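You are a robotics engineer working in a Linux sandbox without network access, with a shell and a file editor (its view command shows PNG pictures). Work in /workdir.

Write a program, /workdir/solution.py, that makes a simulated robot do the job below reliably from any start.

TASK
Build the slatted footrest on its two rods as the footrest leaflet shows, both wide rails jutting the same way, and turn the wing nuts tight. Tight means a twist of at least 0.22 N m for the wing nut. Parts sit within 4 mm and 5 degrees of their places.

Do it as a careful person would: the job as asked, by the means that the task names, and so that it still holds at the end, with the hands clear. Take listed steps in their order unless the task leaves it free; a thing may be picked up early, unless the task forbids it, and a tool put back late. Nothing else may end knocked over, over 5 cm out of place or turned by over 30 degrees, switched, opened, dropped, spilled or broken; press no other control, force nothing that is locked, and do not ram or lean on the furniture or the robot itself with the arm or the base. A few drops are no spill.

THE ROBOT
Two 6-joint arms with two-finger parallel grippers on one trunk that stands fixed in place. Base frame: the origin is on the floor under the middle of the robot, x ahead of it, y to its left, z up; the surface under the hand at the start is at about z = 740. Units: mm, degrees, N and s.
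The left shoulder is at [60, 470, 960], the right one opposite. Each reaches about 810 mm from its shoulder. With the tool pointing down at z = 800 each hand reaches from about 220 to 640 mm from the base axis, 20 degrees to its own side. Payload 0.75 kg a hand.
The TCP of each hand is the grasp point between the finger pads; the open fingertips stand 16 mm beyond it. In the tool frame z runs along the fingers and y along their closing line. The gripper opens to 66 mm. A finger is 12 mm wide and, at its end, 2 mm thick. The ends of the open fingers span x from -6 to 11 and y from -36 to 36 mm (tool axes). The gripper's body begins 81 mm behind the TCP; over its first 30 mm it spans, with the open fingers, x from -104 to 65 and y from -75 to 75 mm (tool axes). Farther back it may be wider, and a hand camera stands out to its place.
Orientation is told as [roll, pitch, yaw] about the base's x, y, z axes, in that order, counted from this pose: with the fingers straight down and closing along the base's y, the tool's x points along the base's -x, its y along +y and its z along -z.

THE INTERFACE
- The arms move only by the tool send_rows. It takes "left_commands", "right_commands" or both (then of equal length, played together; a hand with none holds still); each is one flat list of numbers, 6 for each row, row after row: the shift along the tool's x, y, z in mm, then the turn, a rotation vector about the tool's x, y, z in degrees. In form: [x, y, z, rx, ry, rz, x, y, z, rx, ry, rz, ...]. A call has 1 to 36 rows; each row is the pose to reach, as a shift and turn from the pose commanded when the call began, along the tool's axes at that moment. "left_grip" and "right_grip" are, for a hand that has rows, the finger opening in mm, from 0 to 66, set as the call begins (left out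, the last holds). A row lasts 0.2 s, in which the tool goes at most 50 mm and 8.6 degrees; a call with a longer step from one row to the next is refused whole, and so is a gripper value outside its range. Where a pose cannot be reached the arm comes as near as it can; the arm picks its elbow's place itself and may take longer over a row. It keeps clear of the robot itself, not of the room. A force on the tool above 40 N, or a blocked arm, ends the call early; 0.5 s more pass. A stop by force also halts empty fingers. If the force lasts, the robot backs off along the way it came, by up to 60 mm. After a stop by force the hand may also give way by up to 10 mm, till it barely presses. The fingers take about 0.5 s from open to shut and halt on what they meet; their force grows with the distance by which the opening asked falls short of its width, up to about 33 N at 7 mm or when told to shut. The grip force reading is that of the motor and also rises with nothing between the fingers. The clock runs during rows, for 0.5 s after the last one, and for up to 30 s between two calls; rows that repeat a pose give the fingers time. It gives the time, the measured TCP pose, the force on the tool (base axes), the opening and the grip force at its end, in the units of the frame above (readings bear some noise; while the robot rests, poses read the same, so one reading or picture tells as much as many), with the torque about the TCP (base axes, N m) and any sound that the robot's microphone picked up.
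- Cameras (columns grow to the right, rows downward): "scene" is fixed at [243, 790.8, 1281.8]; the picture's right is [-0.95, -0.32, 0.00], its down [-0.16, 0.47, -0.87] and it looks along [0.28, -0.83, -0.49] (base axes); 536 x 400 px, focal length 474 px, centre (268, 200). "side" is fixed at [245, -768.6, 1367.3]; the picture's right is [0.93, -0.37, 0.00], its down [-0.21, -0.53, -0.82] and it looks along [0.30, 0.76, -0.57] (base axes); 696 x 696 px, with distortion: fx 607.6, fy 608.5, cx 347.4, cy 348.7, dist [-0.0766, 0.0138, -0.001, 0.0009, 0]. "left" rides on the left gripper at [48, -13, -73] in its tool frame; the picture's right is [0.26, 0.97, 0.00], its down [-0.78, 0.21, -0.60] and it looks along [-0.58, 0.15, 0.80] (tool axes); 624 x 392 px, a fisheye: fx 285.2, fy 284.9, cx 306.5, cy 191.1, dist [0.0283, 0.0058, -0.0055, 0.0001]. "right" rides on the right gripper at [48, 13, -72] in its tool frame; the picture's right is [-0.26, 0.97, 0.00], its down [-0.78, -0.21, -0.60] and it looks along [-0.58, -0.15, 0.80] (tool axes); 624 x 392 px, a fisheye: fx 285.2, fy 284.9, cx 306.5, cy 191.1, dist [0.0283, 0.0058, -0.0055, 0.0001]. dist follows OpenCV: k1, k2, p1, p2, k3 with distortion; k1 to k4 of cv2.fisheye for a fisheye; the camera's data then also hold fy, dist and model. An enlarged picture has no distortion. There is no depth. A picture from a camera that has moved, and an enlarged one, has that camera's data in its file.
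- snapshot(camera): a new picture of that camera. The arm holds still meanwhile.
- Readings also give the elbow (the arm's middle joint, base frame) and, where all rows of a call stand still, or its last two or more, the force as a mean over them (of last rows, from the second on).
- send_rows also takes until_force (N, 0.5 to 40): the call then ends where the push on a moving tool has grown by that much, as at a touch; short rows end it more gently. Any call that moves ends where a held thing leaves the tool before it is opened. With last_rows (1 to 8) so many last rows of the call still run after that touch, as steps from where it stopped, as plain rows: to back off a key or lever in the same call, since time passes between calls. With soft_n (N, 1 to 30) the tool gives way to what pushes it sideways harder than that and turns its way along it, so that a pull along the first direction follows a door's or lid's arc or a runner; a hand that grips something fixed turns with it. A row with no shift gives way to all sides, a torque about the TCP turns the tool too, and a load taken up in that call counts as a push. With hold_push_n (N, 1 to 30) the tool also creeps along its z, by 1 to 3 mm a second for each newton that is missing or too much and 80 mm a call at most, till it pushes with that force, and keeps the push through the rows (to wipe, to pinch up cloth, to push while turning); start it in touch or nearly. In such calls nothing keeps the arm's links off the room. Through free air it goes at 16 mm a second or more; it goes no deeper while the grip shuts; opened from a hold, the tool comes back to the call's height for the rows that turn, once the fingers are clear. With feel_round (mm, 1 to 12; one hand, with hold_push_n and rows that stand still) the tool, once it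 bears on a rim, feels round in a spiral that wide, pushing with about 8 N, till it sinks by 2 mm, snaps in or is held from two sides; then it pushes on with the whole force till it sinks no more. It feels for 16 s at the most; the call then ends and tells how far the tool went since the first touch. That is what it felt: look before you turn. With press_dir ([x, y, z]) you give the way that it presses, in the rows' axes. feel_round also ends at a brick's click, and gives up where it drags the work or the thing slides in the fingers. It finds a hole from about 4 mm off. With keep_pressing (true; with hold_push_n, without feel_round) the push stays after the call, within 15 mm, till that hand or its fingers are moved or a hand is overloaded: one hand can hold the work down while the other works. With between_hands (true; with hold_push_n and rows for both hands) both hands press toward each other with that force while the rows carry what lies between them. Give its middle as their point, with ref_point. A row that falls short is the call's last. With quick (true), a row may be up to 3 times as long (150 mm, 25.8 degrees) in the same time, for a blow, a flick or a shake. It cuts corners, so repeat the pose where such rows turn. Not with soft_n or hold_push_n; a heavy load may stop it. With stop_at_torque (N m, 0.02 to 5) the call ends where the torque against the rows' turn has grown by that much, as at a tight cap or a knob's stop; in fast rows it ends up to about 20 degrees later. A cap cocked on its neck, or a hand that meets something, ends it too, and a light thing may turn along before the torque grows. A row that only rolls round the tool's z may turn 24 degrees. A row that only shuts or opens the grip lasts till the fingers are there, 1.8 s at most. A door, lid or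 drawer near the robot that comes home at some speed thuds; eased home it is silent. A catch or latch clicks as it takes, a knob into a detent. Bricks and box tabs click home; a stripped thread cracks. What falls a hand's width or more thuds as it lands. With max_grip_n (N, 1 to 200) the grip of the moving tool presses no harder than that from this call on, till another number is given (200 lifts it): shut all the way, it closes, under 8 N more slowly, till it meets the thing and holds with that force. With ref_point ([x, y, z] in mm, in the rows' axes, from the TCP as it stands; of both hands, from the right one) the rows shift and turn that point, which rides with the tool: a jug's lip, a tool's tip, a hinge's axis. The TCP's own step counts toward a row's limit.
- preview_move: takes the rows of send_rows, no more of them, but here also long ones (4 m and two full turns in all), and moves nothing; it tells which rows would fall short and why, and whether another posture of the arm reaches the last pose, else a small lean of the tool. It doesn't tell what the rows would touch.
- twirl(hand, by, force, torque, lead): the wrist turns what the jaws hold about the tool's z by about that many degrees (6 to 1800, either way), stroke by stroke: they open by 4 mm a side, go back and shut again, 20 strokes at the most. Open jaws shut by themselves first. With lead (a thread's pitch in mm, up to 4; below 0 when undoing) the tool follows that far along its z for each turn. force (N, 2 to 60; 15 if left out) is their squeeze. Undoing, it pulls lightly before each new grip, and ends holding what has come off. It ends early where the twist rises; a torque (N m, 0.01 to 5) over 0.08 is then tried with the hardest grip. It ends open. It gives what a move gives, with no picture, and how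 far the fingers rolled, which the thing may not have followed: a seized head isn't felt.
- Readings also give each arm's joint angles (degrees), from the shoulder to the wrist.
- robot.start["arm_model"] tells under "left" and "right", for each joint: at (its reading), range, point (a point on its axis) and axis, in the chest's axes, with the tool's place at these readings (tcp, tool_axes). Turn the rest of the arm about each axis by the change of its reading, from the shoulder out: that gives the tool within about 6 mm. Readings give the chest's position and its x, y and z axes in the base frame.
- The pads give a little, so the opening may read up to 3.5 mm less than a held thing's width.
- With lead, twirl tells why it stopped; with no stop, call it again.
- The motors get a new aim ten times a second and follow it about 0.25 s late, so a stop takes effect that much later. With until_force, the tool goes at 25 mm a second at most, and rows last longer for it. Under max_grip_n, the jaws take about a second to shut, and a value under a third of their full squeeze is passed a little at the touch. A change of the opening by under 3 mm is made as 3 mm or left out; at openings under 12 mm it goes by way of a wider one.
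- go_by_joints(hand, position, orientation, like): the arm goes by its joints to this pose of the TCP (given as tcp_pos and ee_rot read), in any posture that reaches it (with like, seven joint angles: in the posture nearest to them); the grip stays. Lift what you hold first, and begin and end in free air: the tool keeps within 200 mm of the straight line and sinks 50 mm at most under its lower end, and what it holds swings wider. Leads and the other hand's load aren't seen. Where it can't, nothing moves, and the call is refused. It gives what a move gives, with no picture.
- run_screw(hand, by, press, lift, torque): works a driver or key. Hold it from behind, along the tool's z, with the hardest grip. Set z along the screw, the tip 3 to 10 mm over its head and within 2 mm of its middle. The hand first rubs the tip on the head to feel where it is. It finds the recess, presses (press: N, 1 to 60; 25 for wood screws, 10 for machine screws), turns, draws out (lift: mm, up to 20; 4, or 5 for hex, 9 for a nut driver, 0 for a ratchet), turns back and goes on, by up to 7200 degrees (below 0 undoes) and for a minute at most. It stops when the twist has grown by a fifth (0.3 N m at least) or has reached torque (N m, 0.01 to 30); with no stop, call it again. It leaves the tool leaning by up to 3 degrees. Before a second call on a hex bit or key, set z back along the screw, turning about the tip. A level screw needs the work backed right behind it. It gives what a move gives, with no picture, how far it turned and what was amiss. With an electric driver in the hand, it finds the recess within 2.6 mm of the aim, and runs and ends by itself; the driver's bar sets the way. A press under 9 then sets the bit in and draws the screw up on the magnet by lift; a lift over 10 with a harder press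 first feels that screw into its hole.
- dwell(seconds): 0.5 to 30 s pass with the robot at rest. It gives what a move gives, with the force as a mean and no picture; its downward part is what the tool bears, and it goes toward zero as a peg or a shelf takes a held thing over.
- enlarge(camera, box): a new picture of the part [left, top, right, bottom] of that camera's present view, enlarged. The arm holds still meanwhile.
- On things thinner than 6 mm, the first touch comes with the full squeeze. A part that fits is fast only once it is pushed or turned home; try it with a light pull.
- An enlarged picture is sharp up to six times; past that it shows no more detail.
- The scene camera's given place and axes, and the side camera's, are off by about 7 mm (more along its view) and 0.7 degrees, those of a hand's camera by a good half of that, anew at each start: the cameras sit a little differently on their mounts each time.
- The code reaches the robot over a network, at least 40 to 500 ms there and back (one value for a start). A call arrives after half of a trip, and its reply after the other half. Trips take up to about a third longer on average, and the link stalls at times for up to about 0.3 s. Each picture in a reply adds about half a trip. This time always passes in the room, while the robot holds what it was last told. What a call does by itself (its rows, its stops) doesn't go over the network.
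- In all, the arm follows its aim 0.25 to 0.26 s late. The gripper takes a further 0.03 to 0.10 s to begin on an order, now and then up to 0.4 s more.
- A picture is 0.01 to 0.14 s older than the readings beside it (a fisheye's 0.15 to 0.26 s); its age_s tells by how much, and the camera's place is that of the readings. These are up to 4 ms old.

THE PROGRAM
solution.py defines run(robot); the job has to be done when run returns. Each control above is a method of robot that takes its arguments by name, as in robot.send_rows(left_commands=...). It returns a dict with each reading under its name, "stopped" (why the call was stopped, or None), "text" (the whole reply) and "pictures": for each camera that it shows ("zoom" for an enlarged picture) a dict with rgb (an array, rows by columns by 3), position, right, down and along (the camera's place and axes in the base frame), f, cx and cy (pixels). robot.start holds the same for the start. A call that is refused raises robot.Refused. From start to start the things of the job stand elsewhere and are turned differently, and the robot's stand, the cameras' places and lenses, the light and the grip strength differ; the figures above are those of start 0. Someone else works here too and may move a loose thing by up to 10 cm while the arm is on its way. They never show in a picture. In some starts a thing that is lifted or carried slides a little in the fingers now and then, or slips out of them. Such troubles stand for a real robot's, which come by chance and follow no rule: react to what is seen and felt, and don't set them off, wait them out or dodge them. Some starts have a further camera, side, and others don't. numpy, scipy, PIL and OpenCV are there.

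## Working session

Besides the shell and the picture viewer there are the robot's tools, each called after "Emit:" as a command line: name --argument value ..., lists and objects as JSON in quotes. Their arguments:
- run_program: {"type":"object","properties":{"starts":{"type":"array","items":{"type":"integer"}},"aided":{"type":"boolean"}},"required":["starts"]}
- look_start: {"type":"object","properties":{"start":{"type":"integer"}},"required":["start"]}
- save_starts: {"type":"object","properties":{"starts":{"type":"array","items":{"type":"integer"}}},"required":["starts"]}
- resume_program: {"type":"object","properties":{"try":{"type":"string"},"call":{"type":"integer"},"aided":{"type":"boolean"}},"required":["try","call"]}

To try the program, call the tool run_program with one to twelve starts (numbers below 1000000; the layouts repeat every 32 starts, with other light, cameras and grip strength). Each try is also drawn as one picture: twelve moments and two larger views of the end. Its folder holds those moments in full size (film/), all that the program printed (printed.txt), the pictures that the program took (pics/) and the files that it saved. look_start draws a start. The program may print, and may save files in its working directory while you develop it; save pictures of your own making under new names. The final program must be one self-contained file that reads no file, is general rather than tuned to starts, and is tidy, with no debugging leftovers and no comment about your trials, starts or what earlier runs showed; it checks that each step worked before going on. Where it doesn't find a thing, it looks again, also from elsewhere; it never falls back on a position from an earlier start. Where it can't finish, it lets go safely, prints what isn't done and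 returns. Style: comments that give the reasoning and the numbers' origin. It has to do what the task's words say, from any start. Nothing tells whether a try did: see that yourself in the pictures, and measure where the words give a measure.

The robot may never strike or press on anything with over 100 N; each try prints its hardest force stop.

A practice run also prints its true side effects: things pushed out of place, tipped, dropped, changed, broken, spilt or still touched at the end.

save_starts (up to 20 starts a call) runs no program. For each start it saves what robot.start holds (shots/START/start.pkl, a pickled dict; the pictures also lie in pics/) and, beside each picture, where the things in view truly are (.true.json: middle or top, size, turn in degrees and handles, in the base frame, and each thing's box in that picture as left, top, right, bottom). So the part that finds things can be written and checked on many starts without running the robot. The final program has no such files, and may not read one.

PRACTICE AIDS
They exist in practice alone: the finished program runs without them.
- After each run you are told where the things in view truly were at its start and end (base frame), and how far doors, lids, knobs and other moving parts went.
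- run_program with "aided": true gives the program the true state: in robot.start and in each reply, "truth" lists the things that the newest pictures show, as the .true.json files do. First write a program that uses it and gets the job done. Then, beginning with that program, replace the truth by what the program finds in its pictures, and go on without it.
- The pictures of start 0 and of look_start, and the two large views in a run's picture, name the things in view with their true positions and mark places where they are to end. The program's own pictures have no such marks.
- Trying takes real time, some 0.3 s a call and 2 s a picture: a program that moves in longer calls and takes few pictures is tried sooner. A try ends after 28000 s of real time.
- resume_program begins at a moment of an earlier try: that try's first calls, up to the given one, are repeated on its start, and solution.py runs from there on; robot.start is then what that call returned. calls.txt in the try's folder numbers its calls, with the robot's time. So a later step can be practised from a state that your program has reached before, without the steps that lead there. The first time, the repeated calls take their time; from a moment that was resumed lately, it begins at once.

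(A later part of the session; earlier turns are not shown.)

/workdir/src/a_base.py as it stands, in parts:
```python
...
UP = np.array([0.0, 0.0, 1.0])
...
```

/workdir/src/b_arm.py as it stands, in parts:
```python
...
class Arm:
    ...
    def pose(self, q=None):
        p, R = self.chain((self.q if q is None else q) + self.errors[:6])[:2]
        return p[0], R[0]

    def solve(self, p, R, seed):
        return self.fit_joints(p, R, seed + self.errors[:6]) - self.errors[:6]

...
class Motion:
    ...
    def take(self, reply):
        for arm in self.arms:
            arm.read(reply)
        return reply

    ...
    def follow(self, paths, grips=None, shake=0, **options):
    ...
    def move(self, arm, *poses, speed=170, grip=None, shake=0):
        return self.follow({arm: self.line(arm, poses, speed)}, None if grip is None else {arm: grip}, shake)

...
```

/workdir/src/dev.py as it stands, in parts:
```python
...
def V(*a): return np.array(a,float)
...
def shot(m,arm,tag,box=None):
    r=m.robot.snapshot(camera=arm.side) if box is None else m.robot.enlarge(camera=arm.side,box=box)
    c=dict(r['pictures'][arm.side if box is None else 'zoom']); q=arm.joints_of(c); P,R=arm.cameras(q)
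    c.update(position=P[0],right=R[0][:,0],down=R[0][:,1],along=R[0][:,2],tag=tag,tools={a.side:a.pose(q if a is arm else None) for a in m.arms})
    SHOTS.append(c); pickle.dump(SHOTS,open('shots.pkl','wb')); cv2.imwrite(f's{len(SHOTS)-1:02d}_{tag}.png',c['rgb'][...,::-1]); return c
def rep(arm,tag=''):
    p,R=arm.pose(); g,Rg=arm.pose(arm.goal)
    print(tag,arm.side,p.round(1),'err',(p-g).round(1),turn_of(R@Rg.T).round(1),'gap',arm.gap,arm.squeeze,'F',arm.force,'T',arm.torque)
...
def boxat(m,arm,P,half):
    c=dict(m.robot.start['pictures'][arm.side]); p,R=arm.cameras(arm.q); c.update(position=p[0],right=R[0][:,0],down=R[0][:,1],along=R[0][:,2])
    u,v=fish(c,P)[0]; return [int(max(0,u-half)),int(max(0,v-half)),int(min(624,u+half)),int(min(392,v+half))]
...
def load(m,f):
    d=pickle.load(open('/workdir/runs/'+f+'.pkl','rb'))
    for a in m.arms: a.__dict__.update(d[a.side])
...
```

View /workdir/v/b.png

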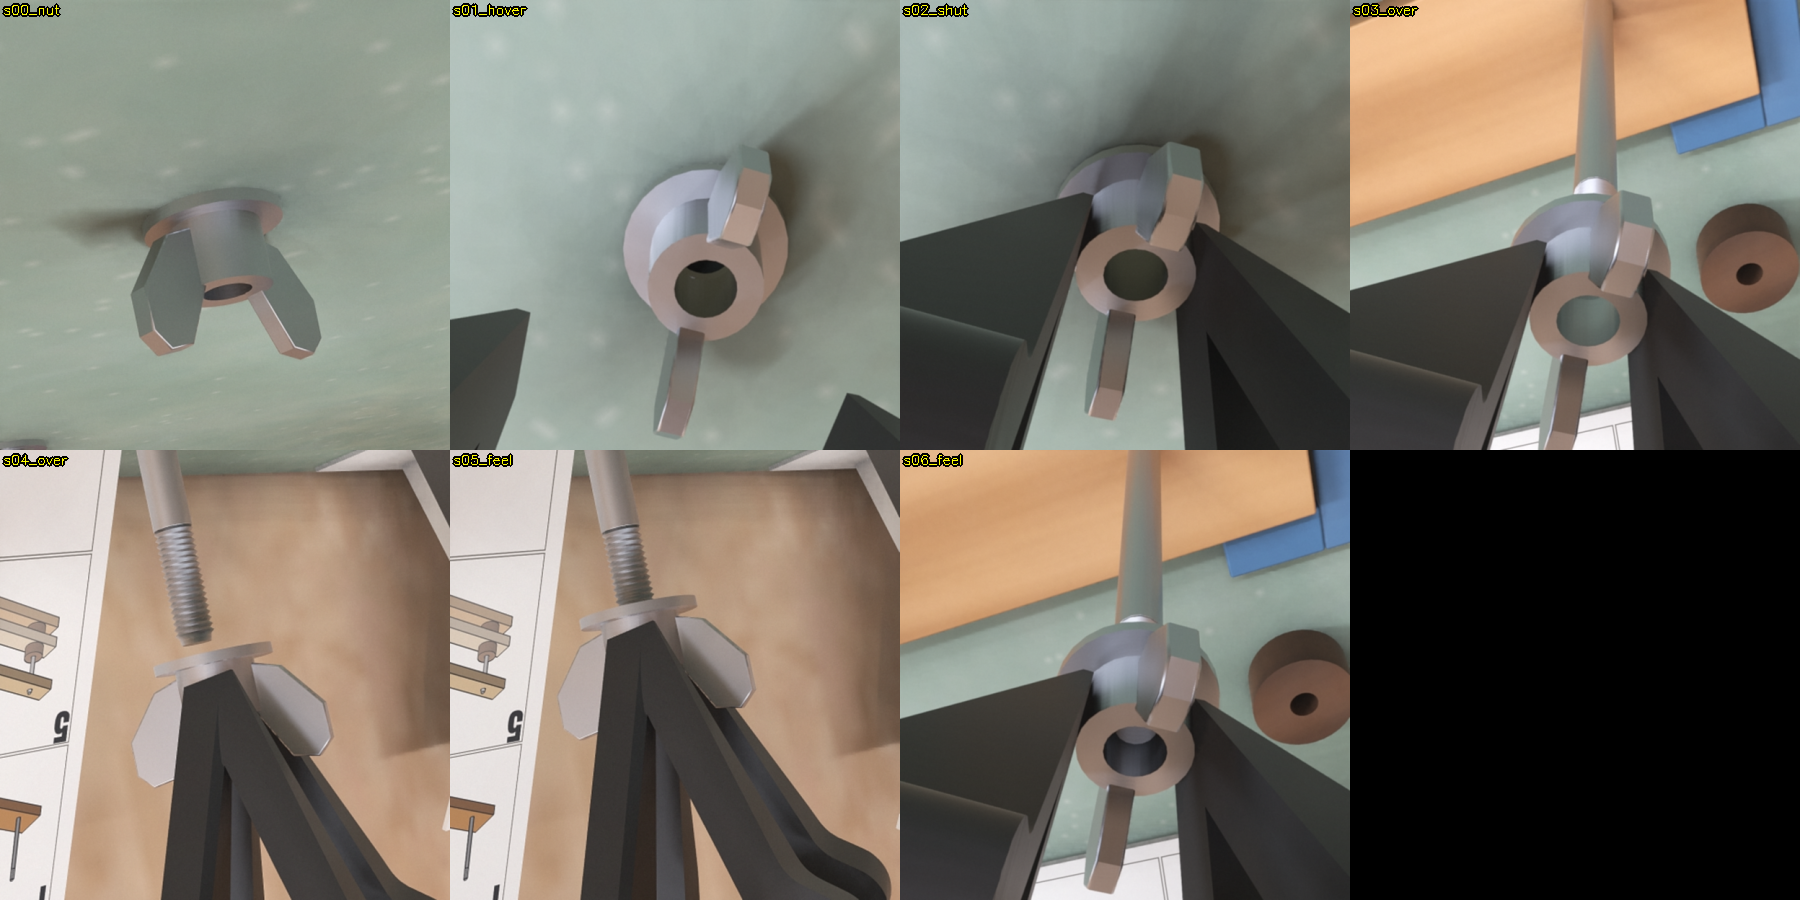

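```bash
cd /workdir; ls; ls runs; cat src/a_base.py src/b_arm.py src/dev.py
```

```text
ba.py
ba0.pkl
ba1.pkl
ba2.pkl
fit2.py
fit3.py
fitm.py
geo.py
grid.py
mont.py
pics
runs
shots
solution.py
src
start0
tab.py
v
002_start1
004_start0
005_start0
006_start0
006_start1
006_start2
007_start0
008_start0
009_start0
010_start0
011_start0
012_start0
013_start0
import itertools

import cv2
import numpy as np
from scipy import ndimage
from scipy.optimize import least_squares
from scipy.spatial.transform import Rotation

UP = np.array([0.0, 0.0, 1.0])
TOOL_DOWN = np.diag([-1.0, 1.0, -1.0])   # the tool's axes at orientation [0, 0, 0]


class Trouble(Exception):
    """A step did not work; the text says what was seen."""


def turn(rotvec):
    """Rotation matrices from rotation vectors in degrees."""
    return Rotation.from_rotvec(rotvec, degrees=True).as_matrix()


def turn_of(matrix):
    """Rotation vectors in degrees from rotation matrices."""
    return Rotation.from_matrix(matrix).as_rotvec(degrees=True)


def heading(azimuth):
    return np.array([np.cos(np.radians(azimuth)), np.sin(np.radians(azimuth)), 0.0])


def azimuth_of(v):
    return np.degrees(np.arctan2(v[1], v[0]))


def wrap(angle, period=360.0):
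    return (angle + period / 2) % period - period / 2


def unit(v):
    return v / np.linalg.norm(v, axis=-1, keepdims=True)


def stance(azimuth, lean, roll=0.0):
    """Tool axes with the fingers leaning from straight down toward the azimuth, then rolled about themselves.

    Without roll the jaws close level, across the azimuth, and the hand's camera is on the lower side."""
    return turn([0, 0, azimuth]) @ turn([0, -lean, 0]) @ TOOL_DOWN @ turn([0, 0, roll])


def skew(v):
    out = np.zeros(v.shape + (3,))
    out[..., 2, 1], out[..., 0, 2], out[..., 1, 0] = v[..., 0], v[..., 1], v[..., 2]
    return out - np.swapaxes(out, -1, -2)


# ---------------------------------------------------------------------------------------------------------------
# The arms
# ---------------------------------------------------------------------------------------------------------------
JOINTS = [0, 1, 3, 4, 5, 6]   # the third of the seven listed joints is a dummy with no range
DRAG = np.array([0.15, 0.8, 0.4, 0.15, 0.2, 0.3])
BREAKAWAY = np.array([0.33, 1.5, 0.55, 0.33, 0.35, 0.6])
SAG = np.array([0.0, 0.165, 0.17, 0.0, 0.0, 0.0])


class Arm:
    def __init__(self, start, side):
        model = start["arm_model"][side]
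        chest, axes = np.array(start["chest position"]), np.array(start["chest axes"])
        self.side = side
        self.at = np.array(model["at"])[JOINTS]
        self.limits = np.array(model["range"])[JOINTS]
        self.points = np.array(model["point"])[JOINTS] @ axes + chest
        self.axes = unit(np.array(model["axis"])[JOINTS] @ axes)
        self.tcp0 = np.array(model["tcp"]) @ axes + chest
        self.tool0 = Rotation.from_matrix((np.array(model["tool_axes"]) @ axes).T).as_matrix()
        self.shoulder = self.points[1]
        self.hand_length = np.linalg.norm(self.tcp0 - self.points[4])
        picture = start["pictures"][side]
        self.eye = self.tool0.T @ (picture["position"] - self.tcp0)
        self.eye_axes = self.tool0.T @ camera_axes(picture)
        self.errors = np.zeros(12)
        self.read(start)
        self.aim = self.q.copy()
        self.goal = self.q.copy()
        self.trim = np.zeros(6)

    def chain(self, q):
        q = np.atleast_2d(q)
        R, t = np.tile(np.eye(3), (len(q), 1, 1)), np.zeros((len(q), 3))
        axes, points = [], []
        for axis, point, angle in zip(self.axes, self.points, np.radians(q - self.at).T):
            axes.append(R @ axis)
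            points.append(R @ point + t)
            K = skew(axis)
            R = R @ (np.eye(3) + np.sin(angle)[:, None, None] * K + (1 - np.cos(angle))[:, None, None] * (K @ K))
            t = points[-1] - R @ point
        return R @ self.tcp0 + t, R @ self.tool0, np.stack(axes, 1), np.stack(points, 1)

    def jacobian(self, q):
        p, R, axes, points = (a[0] for a in self.chain(q))
        return p, R, np.r_[np.radians(np.cross(axes, p - points).T), axes.T]

    def fit_joints(self, p, R, seed):
        q = np.array(seed, float)
        for _ in range(40):
            p_now, R_now, J = self.jacobian(q)
            step = np.linalg.solve(J.T @ J + 1e-4 * np.eye(6), J.T @ np.r_[p - p_now, turn_of(R @ R_now.T)])
            q += step * min(1.0, 10 / (np.abs(step).max() + 1e-9))
            if np.abs(step).max() < 1e-3:
                break
        return q

    def pose(self, q=None):
        p, R = self.chain((self.q if q is None else q) + self.errors[:6])[:2]
        return p[0], R[0]

    def solve(self, p, R, seed):
        return self.fit_joints(p, R, seed + self.errors[:6]) - self.errors[:6]

    def cameras(self, q, errors=None):
        e = self.errors if errors is None else errors
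        p, R = self.chain(q + e[:6])[:2]
        return p + R @ (self.eye + e[6:9]), R @ turn(e[9:12]) @ self.eye_axes

    def joints_of(self, picture):
        R = camera_axes(picture) @ self.eye_axes.T
        return self.fit_joints(picture["position"] - R @ self.eye, R, self.q)

    def read(self, reply):
        q = np.array(reply[self.side + "_joint angles"])[JOINTS]
        p, R, J = self.jacobian(q)
        told = Rotation.from_euler("xyz", reply[self.side + "_ee_rot"], degrees=True).as_matrix() @ TOOL_DOWN
        miss = np.r_[reply[self.side + "_tcp_pos"] - p, turn_of(told @ R.T)]
        self.q = q + np.linalg.solve(J.T @ J + np.eye(6), J.T @ miss)
        self.gap = reply[self.side + "_finger_gap"]
        self.squeeze = reply[self.side + "_grip_force"]
        self.force = np.array(reply.get(self.side + "_mean force", reply[self.side + "_wrist_force"]))
        self.torque = np.array(reply[self.side + "_torque"])

    def weight(self, q):
        p, R, axes, points = self.chain(q)
        middles = [0.3 * points[:, 1] + 0.7 * points[:, 2], (points[:, 2] + points[:, 3]) / 2,
                   (points[:, 3] + points[:, 4]) / 2, (points[:, 4] + points[:, 5]) / 2, p - 100 * R[:, :, 2]]
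        torques = np.zeros((len(p), 6))
        for link, (mass, middle) in enumerate(zip((0.8, 0.32, 0.41, 0.12, 0.6), middles), 2):
            lever = (middle[:, None] - points[:, :link]) / 1000
            torques[:, :link] += (np.cross(lever, -9.81 * mass * UP) * axes[:, :link]).sum(2)
        return torques

    def bias(self, q):
        return self.trim - SAG * self.weight(q)


def camera_axes(picture):
    return Rotation.from_matrix(np.c_[picture["right"], picture["down"], picture["along"]]).as_matrix()


class Motion:
    def __init__(self, robot):
        self.robot = robot
        self.left, self.right = self.arms = [Arm(robot.start, side) for side in ("left", "right")]

    def take(self, reply):
        for arm in self.arms:
            arm.read(reply)
        return reply

    def play(self, aims, grips=None, **options):
        """Sends joint aims {arm: rows of angles} as tool rows. Returns why the robot stopped early, or None."""
        count = max(len(rows) for rows in aims.values())
        for first in range(0, count, 36):
            call, ends = dict(options), {}
            for arm, rows in aims.items():
                part = rows[np.minimum(np.arange(first, min(first + 36, count)), len(rows) - 1)]
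                p, R = arm.chain(np.r_[[arm.aim], part])[:2]
                call[arm.side + "_commands"] = np.c_[(p[1:] - p[0]) @ R[0], turn_of(R[0].T @ R[1:])].ravel().tolist()
                if grips and arm in grips and first == 0:
                    call[arm.side + "_grip"] = float(grips[arm])
                ends[arm] = part[-1]
            reply = self.take(self.robot.send_rows(**call))
            for arm in aims:
                arm.aim = arm.q + arm.bias(arm.q)[0] if reply["stopped"] else ends[arm]
            if reply["stopped"]:
                return reply["stopped"]
        return None

    def line(self, arm, poses, speed):
        """Joint rows along straight lines through the poses, from the arm's last goal."""
        rows = [arm.goal]
        for p1, R1 in poses:
            p0, R0 = arm.pose(rows[-1])
            w = turn_of(R1 @ R0.T)
            n = int(max(np.linalg.norm(p1 - p0) / (0.2 * speed), np.linalg.norm(w) / 7.0)) + 1
            for s in np.arange(1, n + 1) / n:
                rows.append(arm.solve(p0 + s * (p1 - p0), turn(s * w) @ R0, rows[-1]))
        return np.array(rows[1:])

    def follow(self, paths, grips=None, shake=0, **options):
        aims = {}
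        for arm, path in paths.items():
            way = np.clip(np.diff(np.r_[[arm.goal], path], axis=0) / 0.1, -1, 1)
            rows = path + arm.bias(path) + DRAG * way
            rest = path[-1] + arm.bias(path[-1])
            if shake:
                size = np.geomspace(np.array([2.0, 1.3, 2.0, 2.0, 2.0, 1.6]), 0.45, shake) * BREAKAWAY
                sign = (-1.0) ** np.arange(shake)[:, None] * np.array([1, 1, -1, 1, 1, 1])
                aims[arm] = np.r_[rows, rest + size * sign, rest]
            else:
                aims[arm] = np.r_[rows, rows[-1:], rest]
            arm.goal = path[-1]
        return self.play(aims, grips, quick=True, **options)

    def move(self, arm, *poses, speed=170, grip=None, shake=0):
        return self.follow({arm: self.line(arm, poses, speed)}, None if grip is None else {arm: grip}, shake)

    def sync(self, arm):
        """Gives the arm an absolute aim where it stands, so that its aim is known again."""
        arm.goal = arm.q.copy()
        arm.aim = arm.q + arm.bias(arm.q)[0]
        p, R = (a[0] for a in arm.chain(arm.aim)[:2])
        angles = Rotation.from_matrix(R @ TOOL_DOWN).as_euler("xyz", degrees=True)
        self.take(self.robot.go_by_joints(hand=arm.side, position=p.tolist(), orientation=angles.tolist(),
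                                          like=np.insert(arm.aim, 2, 0.0).tolist()))

import pickle,os,time
np.set_printoptions(precision=2,suppress=True,linewidth=200)
CAL0={'left':[0.16,0.32,-0.6,-0.44,-0.68,-2.09,-0.33,-1.63,-5.32,-0.27,-0.61,0.15],'right':[0.48,0.11,-0.31,-1.42,-1.07,3.11,-0.62,4.36,-4.7,-0.2,-0.72,0.13]}
def V(*a): return np.array(a,float)
SHOTS=[]
def shot(m,arm,tag,box=None):
    r=m.robot.snapshot(camera=arm.side) if box is None else m.robot.enlarge(camera=arm.side,box=box)
    c=dict(r['pictures'][arm.side if box is None else 'zoom']); q=arm.joints_of(c); P,R=arm.cameras(q)
    c.update(position=P[0],right=R[0][:,0],down=R[0][:,1],along=R[0][:,2],tag=tag,tools={a.side:a.pose(q if a is arm else None) for a in m.arms})
    SHOTS.append(c); pickle.dump(SHOTS,open('shots.pkl','wb')); cv2.imwrite(f's{len(SHOTS)-1:02d}_{tag}.png',c['rgb'][...,::-1]); return c
def rep(arm,tag=''):
    p,R=arm.pose(); g,Rg=arm.pose(arm.goal)
    print(tag,arm.side,p.round(1),'err',(p-g).round(1),turn_of(R@Rg.T).round(1),'gap',arm.gap,arm.squeeze,'F',arm.force,'T',arm.torque)
def fish(c,P):
    X=(np.atleast_2d(P)-c['position'])@np.c_[c['right'],c['down'],c['along']]
    r=np.hypot(X[:,0],X[:,1])+1e-9; th=np.arctan2(r,X[:,2]); k=c['dist']; t2=th*th
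    s=th*(1+t2*(k[0]+t2*(k[1]+t2*(k[2]+t2*k[3]))))/r
    return np.c_[c['cx']+c['f']*X[:,0]*s,c['cy']+c['fy']*X[:,1]*s]
def boxat(m,arm,P,half):
    c=dict(m.robot.start['pictures'][arm.side]); p,R=arm.cameras(arm.q); c.update(position=p[0],right=R[0][:,0],down=R[0][:,1],along=R[0][:,2])
    u,v=fish(c,P)[0]; return [int(max(0,u-half)),int(max(0,v-half)),int(min(624,u+half)),int(min(392,v+half))]
def txt(r):
    print('   >',r.get('stopped'),[l for l in r['text'].split('\n') if not l.startswith(('left','right','chest'))])
def save(m,name='state'):
    pickle.dump({a.side:a.__dict__ for a in m.arms},open(name+'.pkl','wb')); print('saved',name,'clock',m.clock)
def load(m,f):
    d=pickle.load(open('/workdir/runs/'+f+'.pkl','rb'))
    for a in m.arms: a.__dict__.update(d[a.side])
_take=Motion.take
def take(self,r): self.clock=r['clock']; self.last=r; return _take(self,r)
Motion.take=take
```

```bash
cd /workdir; cat solution.py | sed -n '/^def run/,$p'; cat fit3.py; cat geo.py; cat tab.py; cat mont.py
```

```text
def run(robot):
    m=Motion(robot); L,R=m.arms
    for a in m.arms: a.errors=np.array(CAL0[a.side]); m.sync(a)
    S=V(349,209,749); Rg=stance(-60,8); G=V(3,0,11); g=S-Rg@G
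    m.move(R,(V(300,-50,900),stance(80,30)),(V(330,110,800),stance(85,55)))
    shot(m,R,'nut',boxat(m,R,S,50))
    m.move(R,(V(300,20,900),stance(80,30)))
    m.move(L,(g+40*UP,Rg),shake=22,grip=36); rep(L,'hover'); L.trim+=L.goal-L.q
    shot(m,L,'hover',boxat(m,L,S,60))
    m.move(L,(g,Rg),speed=40); rep(L,'down')
    m.move(L,(g,Rg),grip=0); rep(L,'shut'); shot(m,L,'shut',boxat(m,L,S,80))
    m.move(L,(g+175*UP,Rg)); rep(L,'up')
    Rg=stance(-34,8); T=V(547,140,895); g=T+9*UP-Rg@G+4*UP
    m.move(R,(V(440,20,900),stance(45,50)))
    m.move(L,(g+10*UP,Rg),(g,Rg),shake=22); L.trim+=L.goal-L.q; m.move(L,(g,Rg),shake=22); rep(L,'over'); shot(m,L,'over',boxat(m,L,T,80)); shot(m,R,'over',boxat(m,R,T+10*UP,50))
    save(m)
    r=m.take(robot.send_rows(left_commands=[0.]*6*10,hold_push_n=4,feel_round=4,press_dir=(Rg.T@-UP).tolist())); txt(r); rep(L,'feel'); shot(m,R,'feel',boxat(m,R,T+10*UP,50)); shot(m,L,'feel',boxat(m,L,T,80))
from fit2 import *
def skew(v):
    z=0*v[:,0]; return np.stack([np.c_[z,-v[:,2],v[:,1]],np.c_[v[:,2],z,-v[:,0]],np.c_[-v[:,1],v[:,0],z]],1)
def fkx(s,q,y):
    # y: link stretches (3), base shift (3), base tilt (2), twists of joints (4)
    n=len(q); R=np.tile(Rot.from_rotvec([y[6],y[7],0],degrees=True).as_matrix(),(n,1,1)); t=s.pt[0]-R@s.pt[0]+y[3:6]
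    for j in range(6):
        Q=Rot.from_rotvec(np.radians(q[:,j]-s.at[j])[:,None]*s.ax[j]).as_matrix()
        t=t+np.einsum('nij,nj->ni',R,s.pt[j]-Q@s.pt[j]); R=R@Q
        if j in(1,2):
            d=s.pt[j+1]-s.pt[j]; d/=np.linalg.norm(d); t=t+R@(d*y[j-1])
            w=Rot.from_rotvec(d*y[7+j]+np.cross(d,s.ax[j])*y[9+j],degrees=True).as_matrix(); c=s.pt[j+1]
            t=t+R@(c-w@c); R=R@w
    return R@s.tcp+t,R@s.R
for st in map(int,sys.argv[2:]):
  s,log,B,k,M,Q,lag=prep(st); H=np.array([r['hand'] for r in log]); ok=B['en']<1
  ci,pi,D=B['ci'][ok],B['pi'][ok],B['D'][ok]; good=np.bincount(pi)[pi]>=3; ci,pi,D=ci[good],pi[good],D[good]; u,pi=np.unique(pi,return_inverse=True)
  T=np.zeros_like(Q)
  for h in k: T[H==h]=torque(k[h],Q[H==h])
  for mode in sys.argv[1].split(','):
    X=B['X'][u].copy()
    def poses(x):
        R=np.zeros((len(Q),3,3));P=np.zeros((len(Q),3))
        for a,h in enumerate(k):
            y=x[a*55:a*55+55];i=H==h
            q=Q[i]+y[:6]+y[12:18]*T[i]+y[18:24]*np.tanh(T[i]/.03)+y[36:42]*lag[i]+y[42:48]*np.sin(np.radians(Q[i]))+y[48:54]*np.cos(np.radians(Q[i]))
            p,Rt=fkx(k[h],q,y[24:36]); P[i]=p+Rt@(M[h][0]+y[6:9]); R[i]=Rt@Rot.from_rotvec(y[9:12],degrees=True).as_matrix()@M[h][1]
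        return R,P
    z=lambda c,v,n:[v if c in mode else 1e-5]*n
    sig=np.tile(np.r_[[2]*6,[4]*3,[.5]*3,z('f',.1,3),z('f',1,3),z('b',.3,6),z('l',2,3),z('s',2,3),z('t',.5,2),z('w',.5,4),z('g',.3,6),z('e',.3,12),1],2)
    x=np.zeros(110); n=len(X); tab=np.zeros(n,bool)
    for it in range(14):
        R,P=poses(x*sig); G=np.zeros((len(Q),6,110))
        for j in range(110):
            if sig[j]<1e-4: continue
            e=x.copy(); e[j]+=1e-3; R2,P2=poses(e*sig); G[:,:3,j]=(P2-P)*1e3; G[:,3:,j]=Rot.from_matrix(R2@R.transpose(0,2,1)).as_rotvec()*1e3
        v=X[pi]-P[ci];L=np.linalg.norm(v,axis=1);uu=v/L[:,None];d=np.einsum('nij,nj->ni',R[ci],D); f=285/.25
        e=(uu-d)*f;en=np.linalg.norm(e,axis=1);sc=max(2,60/2**it);w=1/np.sqrt(1+(en/sc)**2)
        Jx=(np.eye(3)-uu[:,:,None]*uu[:,None,:])/L[:,None,None]*f*w[:,None,None]
        Jc=np.concatenate([-Jx,skew(d)*f*w[:,None,None]],2)@G[ci]; e=e*w[:,None]
        V=np.tile(np.eye(3)*1e-6,(n,1,1));np.add.at(V,pi,Jx.transpose(0,2,1)@Jx); W=np.zeros((n,3,110));np.add.at(W,pi,Jx.transpose(0,2,1)@Jc); gx=np.zeros((n,3));np.add.at(gx,pi,np.einsum('nij,ni->nj',Jx,e))
        if it in(7,9,11) and 'p' in mode: tab=(np.abs(X[:,2]-740)<(4 if it==7 else 2.5))&(X[:,0]<720)&(X[:,0]>230)&(np.abs(X[:,1])<450)
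        V[tab,2,2]+=1/.3**2; gx[tab,2]+=(X[tab,2]-740)/.3**2
        Vi=np.linalg.inv(V); J2=Jc.reshape(-1,110); VW=Vi@W
        S=J2.T@J2+np.eye(110)-W.reshape(-1,110).T@VW.reshape(-1,110); g=J2.T@e.ravel()+x-VW.reshape(-1,110).T@gx.ravel()
        dx=-np.linalg.solve(S,g); x+=dx; X-=np.einsum('nij,nj->ni',Vi,gx)+VW@dx
    print('start',st,mode,'cost %.0f'%((sc**2*np.log1p((en/sc)**2)).sum()+x@x),'med %.3f'%(np.median(en)*.25),tab.sum()); sd=np.sqrt(np.diag(np.linalg.inv(S)))*sig; y=x*sig
    for a in(0,55):
        if 'v' in mode:
          print('   ',*[f'{nm}{y[a+i:a+j]}' for nm,i,j in[('off',0,6),('mount',6,12),('flex',12,18),('bl',18,24),('len',24,26),('sh',27,30),('tilt',30,32),('tw',32,36),('lag',36,42),('ecc',42,54)] if sig[a+i]>1e-4])
    if 'V' in mode: print('   sd',sd[:18])
import numpy as np, json, cv2
from scipy.spatial.transform import Rotation as Rot
def cam(f):
    c=json.load(open(f[:-4]+'.json')); 
    for k in ('position','right','down','along'): c[k]=np.array(c[k])
    c['rgb']=cv2.imread(f)[...,::-1].copy(); return c
def RC(c): return np.c_[c['right'],c['down'],c['along']]
def projc(c,X):
    if c.get('model')=='fisheye':
        r=np.hypot(X[:,0],X[:,1])+1e-9; th=np.arctan2(r,X[:,2]); k=c['dist']; t2=th*th
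        s=th*(1+t2*(k[0]+t2*(k[1]+t2*(k[2]+t2*k[3]))))/r; x=X[:,0]*s;y=X[:,1]*s
    else:
        x=X[:,0]/X[:,2];y=X[:,1]/X[:,2]
        if c.get('model')=='radial':
            k1,k2,p1,p2,k3=c['dist']; r2=x*x+y*y; g=1+r2*(k1+r2*(k2+r2*k3))
            x,y=x*g+2*p1*x*y+p2*(r2+2*x*x),y*g+p1*(r2+2*y*y)+2*p2*x*y
    return np.c_[c['cx']+c['f']*x,c['cy']+c.get('fy',c['f'])*y]
def proj(c,P): return projc(c,(np.atleast_2d(P)-c['position'])@RC(c))
def line(a,b,n=20): return np.linspace(a,b,n)
def circle(c,r,n=24):
    t=np.linspace(0,2*np.pi,n); return np.array(c)+r*np.c_[np.cos(t),np.sin(t),0*t]
def wires(things):
    W=[]
    for t in things:
        c=np.array(t['centre']); n=t['name']
        if n=='round spacer': W+=[circle(c+[0,0,10],18),circle(c+[0,0,10],5)]
        elif n=='wing nut': W+=[circle(c-[0,0,12],12)]
        elif n in('footrest slat','wide beech rail','rail with two rods'):
            R=Rot.from_euler('z',t['yaw'],degrees=True).as_matrix(); w=t['size'][1]/2
            if n[0]=='r': c=np.array([c[0],c[1],750.])
            C=[c+R@[a*150,b*w,10] for a,b in[(1,1),(1,-1),(-1,-1),(-1,1)]]
            W+=[line(C[i],C[(i+1)%4]) for i in range(4)]
            for a in(-110,110):
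                h=c+R@[a,-(w-19),10]; W.append(circle(h,5))
                if n[0]=='r': W.append(line(h,h+[0,0,135]))
    return W
def draw(c,W,k=2,col=(0,255,255)):
    im=cv2.resize(c['rgb'][...,::-1],None,fx=k,fy=k,interpolation=cv2.INTER_CUBIC)
    for w in W:
        p=(proj(c,w)+.5)*k-.5
        if np.abs(p).max()<1e4: cv2.polylines(im,[np.int32(p*16)],False,col,1,cv2.LINE_AA,4)
    return im
def truth(s):
    import glob
    th={}
    for f in glob.glob(f'shots/{s}/pics/*.true.json'):
        for t in json.load(open(f))['things']: th[(t['name'],tuple(t['centre']))]=t
    return list(th.values())
import pickle,json,glob,numpy as np
for s in range(32):
    d=pickle.load(open(f'shots/{s}/start.pkl','rb'))
    th={}
    for f in glob.glob(f'shots/{s}/pics/*.true.json'):
        for t in json.load(open(f))['things']:
            th[(t['name'],tuple(t['centre']))]=t
    print('==',s,{c:(np.round(p['position']).tolist(),p['rgb'].shape[:2],round(p['f']),p.get('model')) for c,p in d['pictures'].items() if c in('scene','side')}, d['chest position'],d['arm_model']['left']['point'][1])
    for n in ['rail with two rods','wide beech rail','footrest slat','round spacer','wing nut']:
        print('  ',n,[(int(t['centre'][0]),int(t['centre'][1]),int(t['centre'][2]),int(t['yaw'])) for k,t in th.items() if k[0]==n], set(tuple(t['size']) for k,t in th.items() if k[0]==n))
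    print('   other',sorted(set(k[0] for k in th)-{'rail with two rods','wide beech rail','footrest slat','round spacer','wing nut'}))
import sys,cv2,numpy as np
def mont(files,out,cols=3,w=None):
    ims=[cv2.imread(f) if isinstance(f,str) else f for f in files]
    if w: ims=[cv2.resize(i,(w,int(i.shape[0]*w/i.shape[1])),interpolation=cv2.INTER_AREA if w<i.shape[1] else cv2.INTER_CUBIC) for i in ims]
    W=max(i.shape[1] for i in ims);H=max(i.shape[0] for i in ims)
    rows=(len(ims)+cols-1)//cols
    o=np.zeros((rows*H,cols*W,3),np.uint8)
    for k,i in enumerate(ims):
        y,x=(k//cols)*H,(k%cols)*W
        o[y:y+i.shape[0],x:x+i.shape[1]]=i
        if isinstance(files[k],str):
            t=files[k].split('/')[-1][:-4]
            cv2.putText(o,t,(x+3,y+14),0,0.45,(0,0,0),3);cv2.putText(o,t,(x+3,y+14),0,0.45,(0,255,255),1)
    cv2.imwrite(out,o)
if __name__=='__main__':
    mont(sys.argv[4:],sys.argv[1],int(sys.argv[2]),int(sys.argv[3]) or None)
```

```bash
cd /workdir; ls runs/013_start0 runs/013_start0/*/ | head -60; cat runs/013_start0/printed.txt; cat runs/013_start0/calls.txt | cut -c1-200; python3 mont.py v/a.png 3 420 runs/013_start0/s0*.png
```

```text
runs/013_start0:
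calls.txt
film
film.png
pics
printed.txt
s00_nut.png
s01_hover.png
s02_shut.png
s03_over.png
s04_over.png
s05_feel.png
s06_feel.png
shots.pkl
solution.py
state.pkl

runs/013_start0/film/:
00_0s.png
01_7s.png
02_7s.png
03_18s.png
04_23s.png
05_28s.png
06_28s.png
07_35s.png
08_41s.png
09_51s.png
10_51s.png
11_53s.png

runs/013_start0/pics/:
000_left.json
000_left.png
000_right.json
000_right.png
000_scene.json
000_scene.png
000_side.json
000_side.png
005_zoom.json
005_zoom.png
009_zoom.json
009_zoom.png
012_zoom.json
012_zoom.png
021_zoom.json
021_zoom.png
022_zoom.json
022_zoom.png
025_zoom.json
025_zoom.png
026_zoom.json
026_zoom.png
hover left [349.7 207.8 800.1] err [ 0.   0.  -0.2] [ 0. -0. -0.] gap 36.0 0.1 F [ 0.9  0.5 -2.4] T [-0.06 -0.1  -0.02]
down left [351.3 206.3 761.7] err [ 1.6 -1.4  1.4] [-0.2 -0.3 -0.1] gap 36.0 0.0 F [ 2.6 -1.4 -1.7] T [-0.07 -0.1  -0.06]
shut left [351.2 206.5 761.7] err [ 1.5 -1.2  1.4] [-0.2 -0.2 -0.1] gap 14.8 33.0 F [ 1.47 -1.33 -0.14] T [ 0.01 -0.03 -0.03]
up left [351.4 207.9 935.4] err [1.7 0.2 0.1] [ 0.  -0.   0.2] gap 14.8 31.9 F [ 1.4 -1.3  0. ] T [0.06 0.2  0.01]
over left [549.2 139.7 919.6] err [1.  0.5 0.3] [-0.2 -0.4 -0.1] gap 14.8 33.3 F [11.3 -7.5  1. ] T [0.18 0.14 0.  ]
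saved state clock 40.8
   > stopped in row 10 (left hand): it sank and bears again, or is held from two sides; the commanded pose is now the measured one ['clock: 51.4', 'the left tool went since the first touch: [3.8, -1.4, -7.2]', 'stopped in row 10 (left hand): it sank and bears again, or is held from two sides; the commanded pose is now the measured one']
feel left [552.7 138.3 908.9] err [  4.5  -0.9 -10.4] [-0.9 -1.2  0.5] gap 14.8 32.7 F [ 1.03 -0.54  6.46] T [-0.26 -0.1  -0.02]
1 1.0 s go_by_joints
2 2.1 s go_by_joints
3 7.2 s send_rows
4 7.6 s enlarge
5 10.2 s send_rows
6 17.6 s send_rows
7 18.0 s enlarge
8 20.5 s send_rows
9 22.3 s send_rows
10 22.7 s enlarge
11 25.5 s send_rows
12 27.9 s send_rows
13 35.1 s send_rows
14 40.8 s send_rows
15 41.2 s enlarge
16 41.9 s enlarge
17 51.4 s send_rows
18 51.8 s enlarge
19 52.4 s enlarge
```

View /workdir/v/a.png

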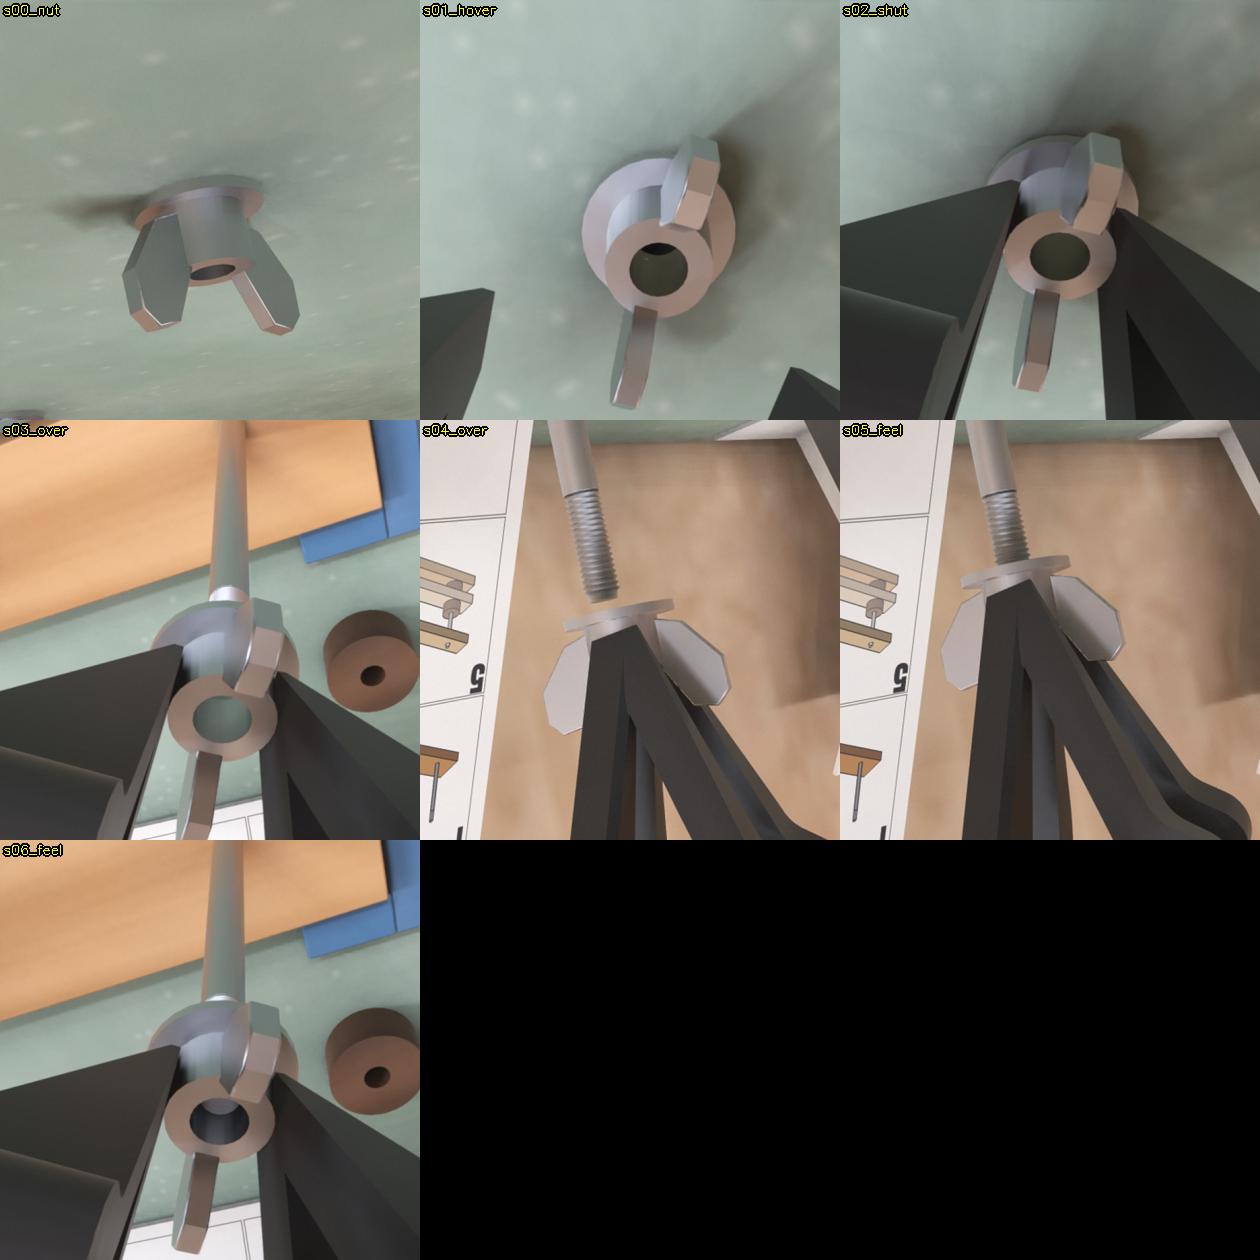

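View /workdir/start0/pics/000_side.png

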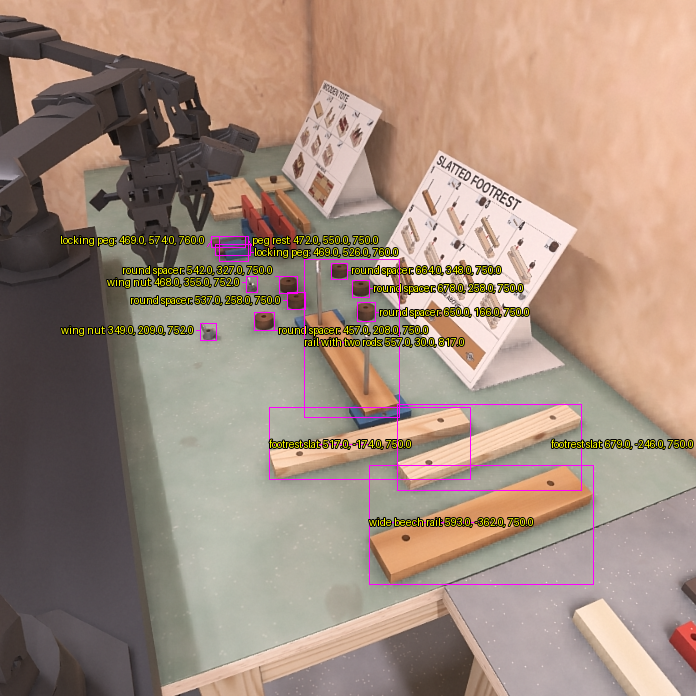

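```bash
cd /workdir; cat >> src/dev.py <<'E'
class Proxy:
    def __init__(s,robot,start): s._r=robot; s.start=start
    def __getattr__(s,n): return getattr(s._r,n)
def resume(robot,start,f):
    m=Motion(Proxy(robot,pickle.load(open(f'/workdir/shots/{start}/start.pkl','rb')))); load(m,f); m.take(robot.start); return m
E
cat src/a_base.py src/b_arm.py src/dev.py - > solution.py <<'E'
def run(robot):
    m=resume(robot,0,'013_start0/state'); L,R=m.arms; L.aim=L.q.copy(); L.goal=L.q.copy(); T=V(547,140,895)
    box=boxat(m,R,T+5*UP,40)
    p,Rg=L.pose()
    m.move(L,(p,Rg),grip=24); rep(L,'open'); shot(m,R,'open',box)
    m.move(L,(p+35*UP,Rg),speed=60); rep(L,'up'); shot(m,R,'up',box); shot(m,L,'up',boxat(m,L,T,60))
    g=T+2*UP-Rg@V(3,0,11)
    for k in range(2):
        q=L.solve(g+30*UP,Rg,L.goal); q0=q.copy(); q0[5]-=180
        m.follow({L:np.linspace(L.goal,q0,12)[1:]}); rep(L,'back'); print(L.q)
        R0=L.pose(q0)[1]
        m.move(L,(g,R0),speed=60,shake=0); rep(L,'down'); shot(m,R,'down',box)
        for i in range(4):
            q1=L.goal.copy(); q1[5]+=85
            m.follow({L:np.linspace(L.goal,q1,8)[1:]}); rep(L,'turn'); shot(m,R,'turn',box)
        p,R1=L.pose(L.goal); m.move(L,(p+30*UP,R1),speed=60); shot(m,R,'up',box)
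E
python3 -c "
import pickle;d=pickle.load(open('shots/0/start.pkl','rb'));print(d['arm_model']['left']['range'])"
```

```text
[[-175.0, 175.0], [-104.0, 70.0], [0.0, 0.0], [2.0, 178.0], [-175.0, 175.0], [-105.0, 126.0], [-175.0, 175.0]]
```

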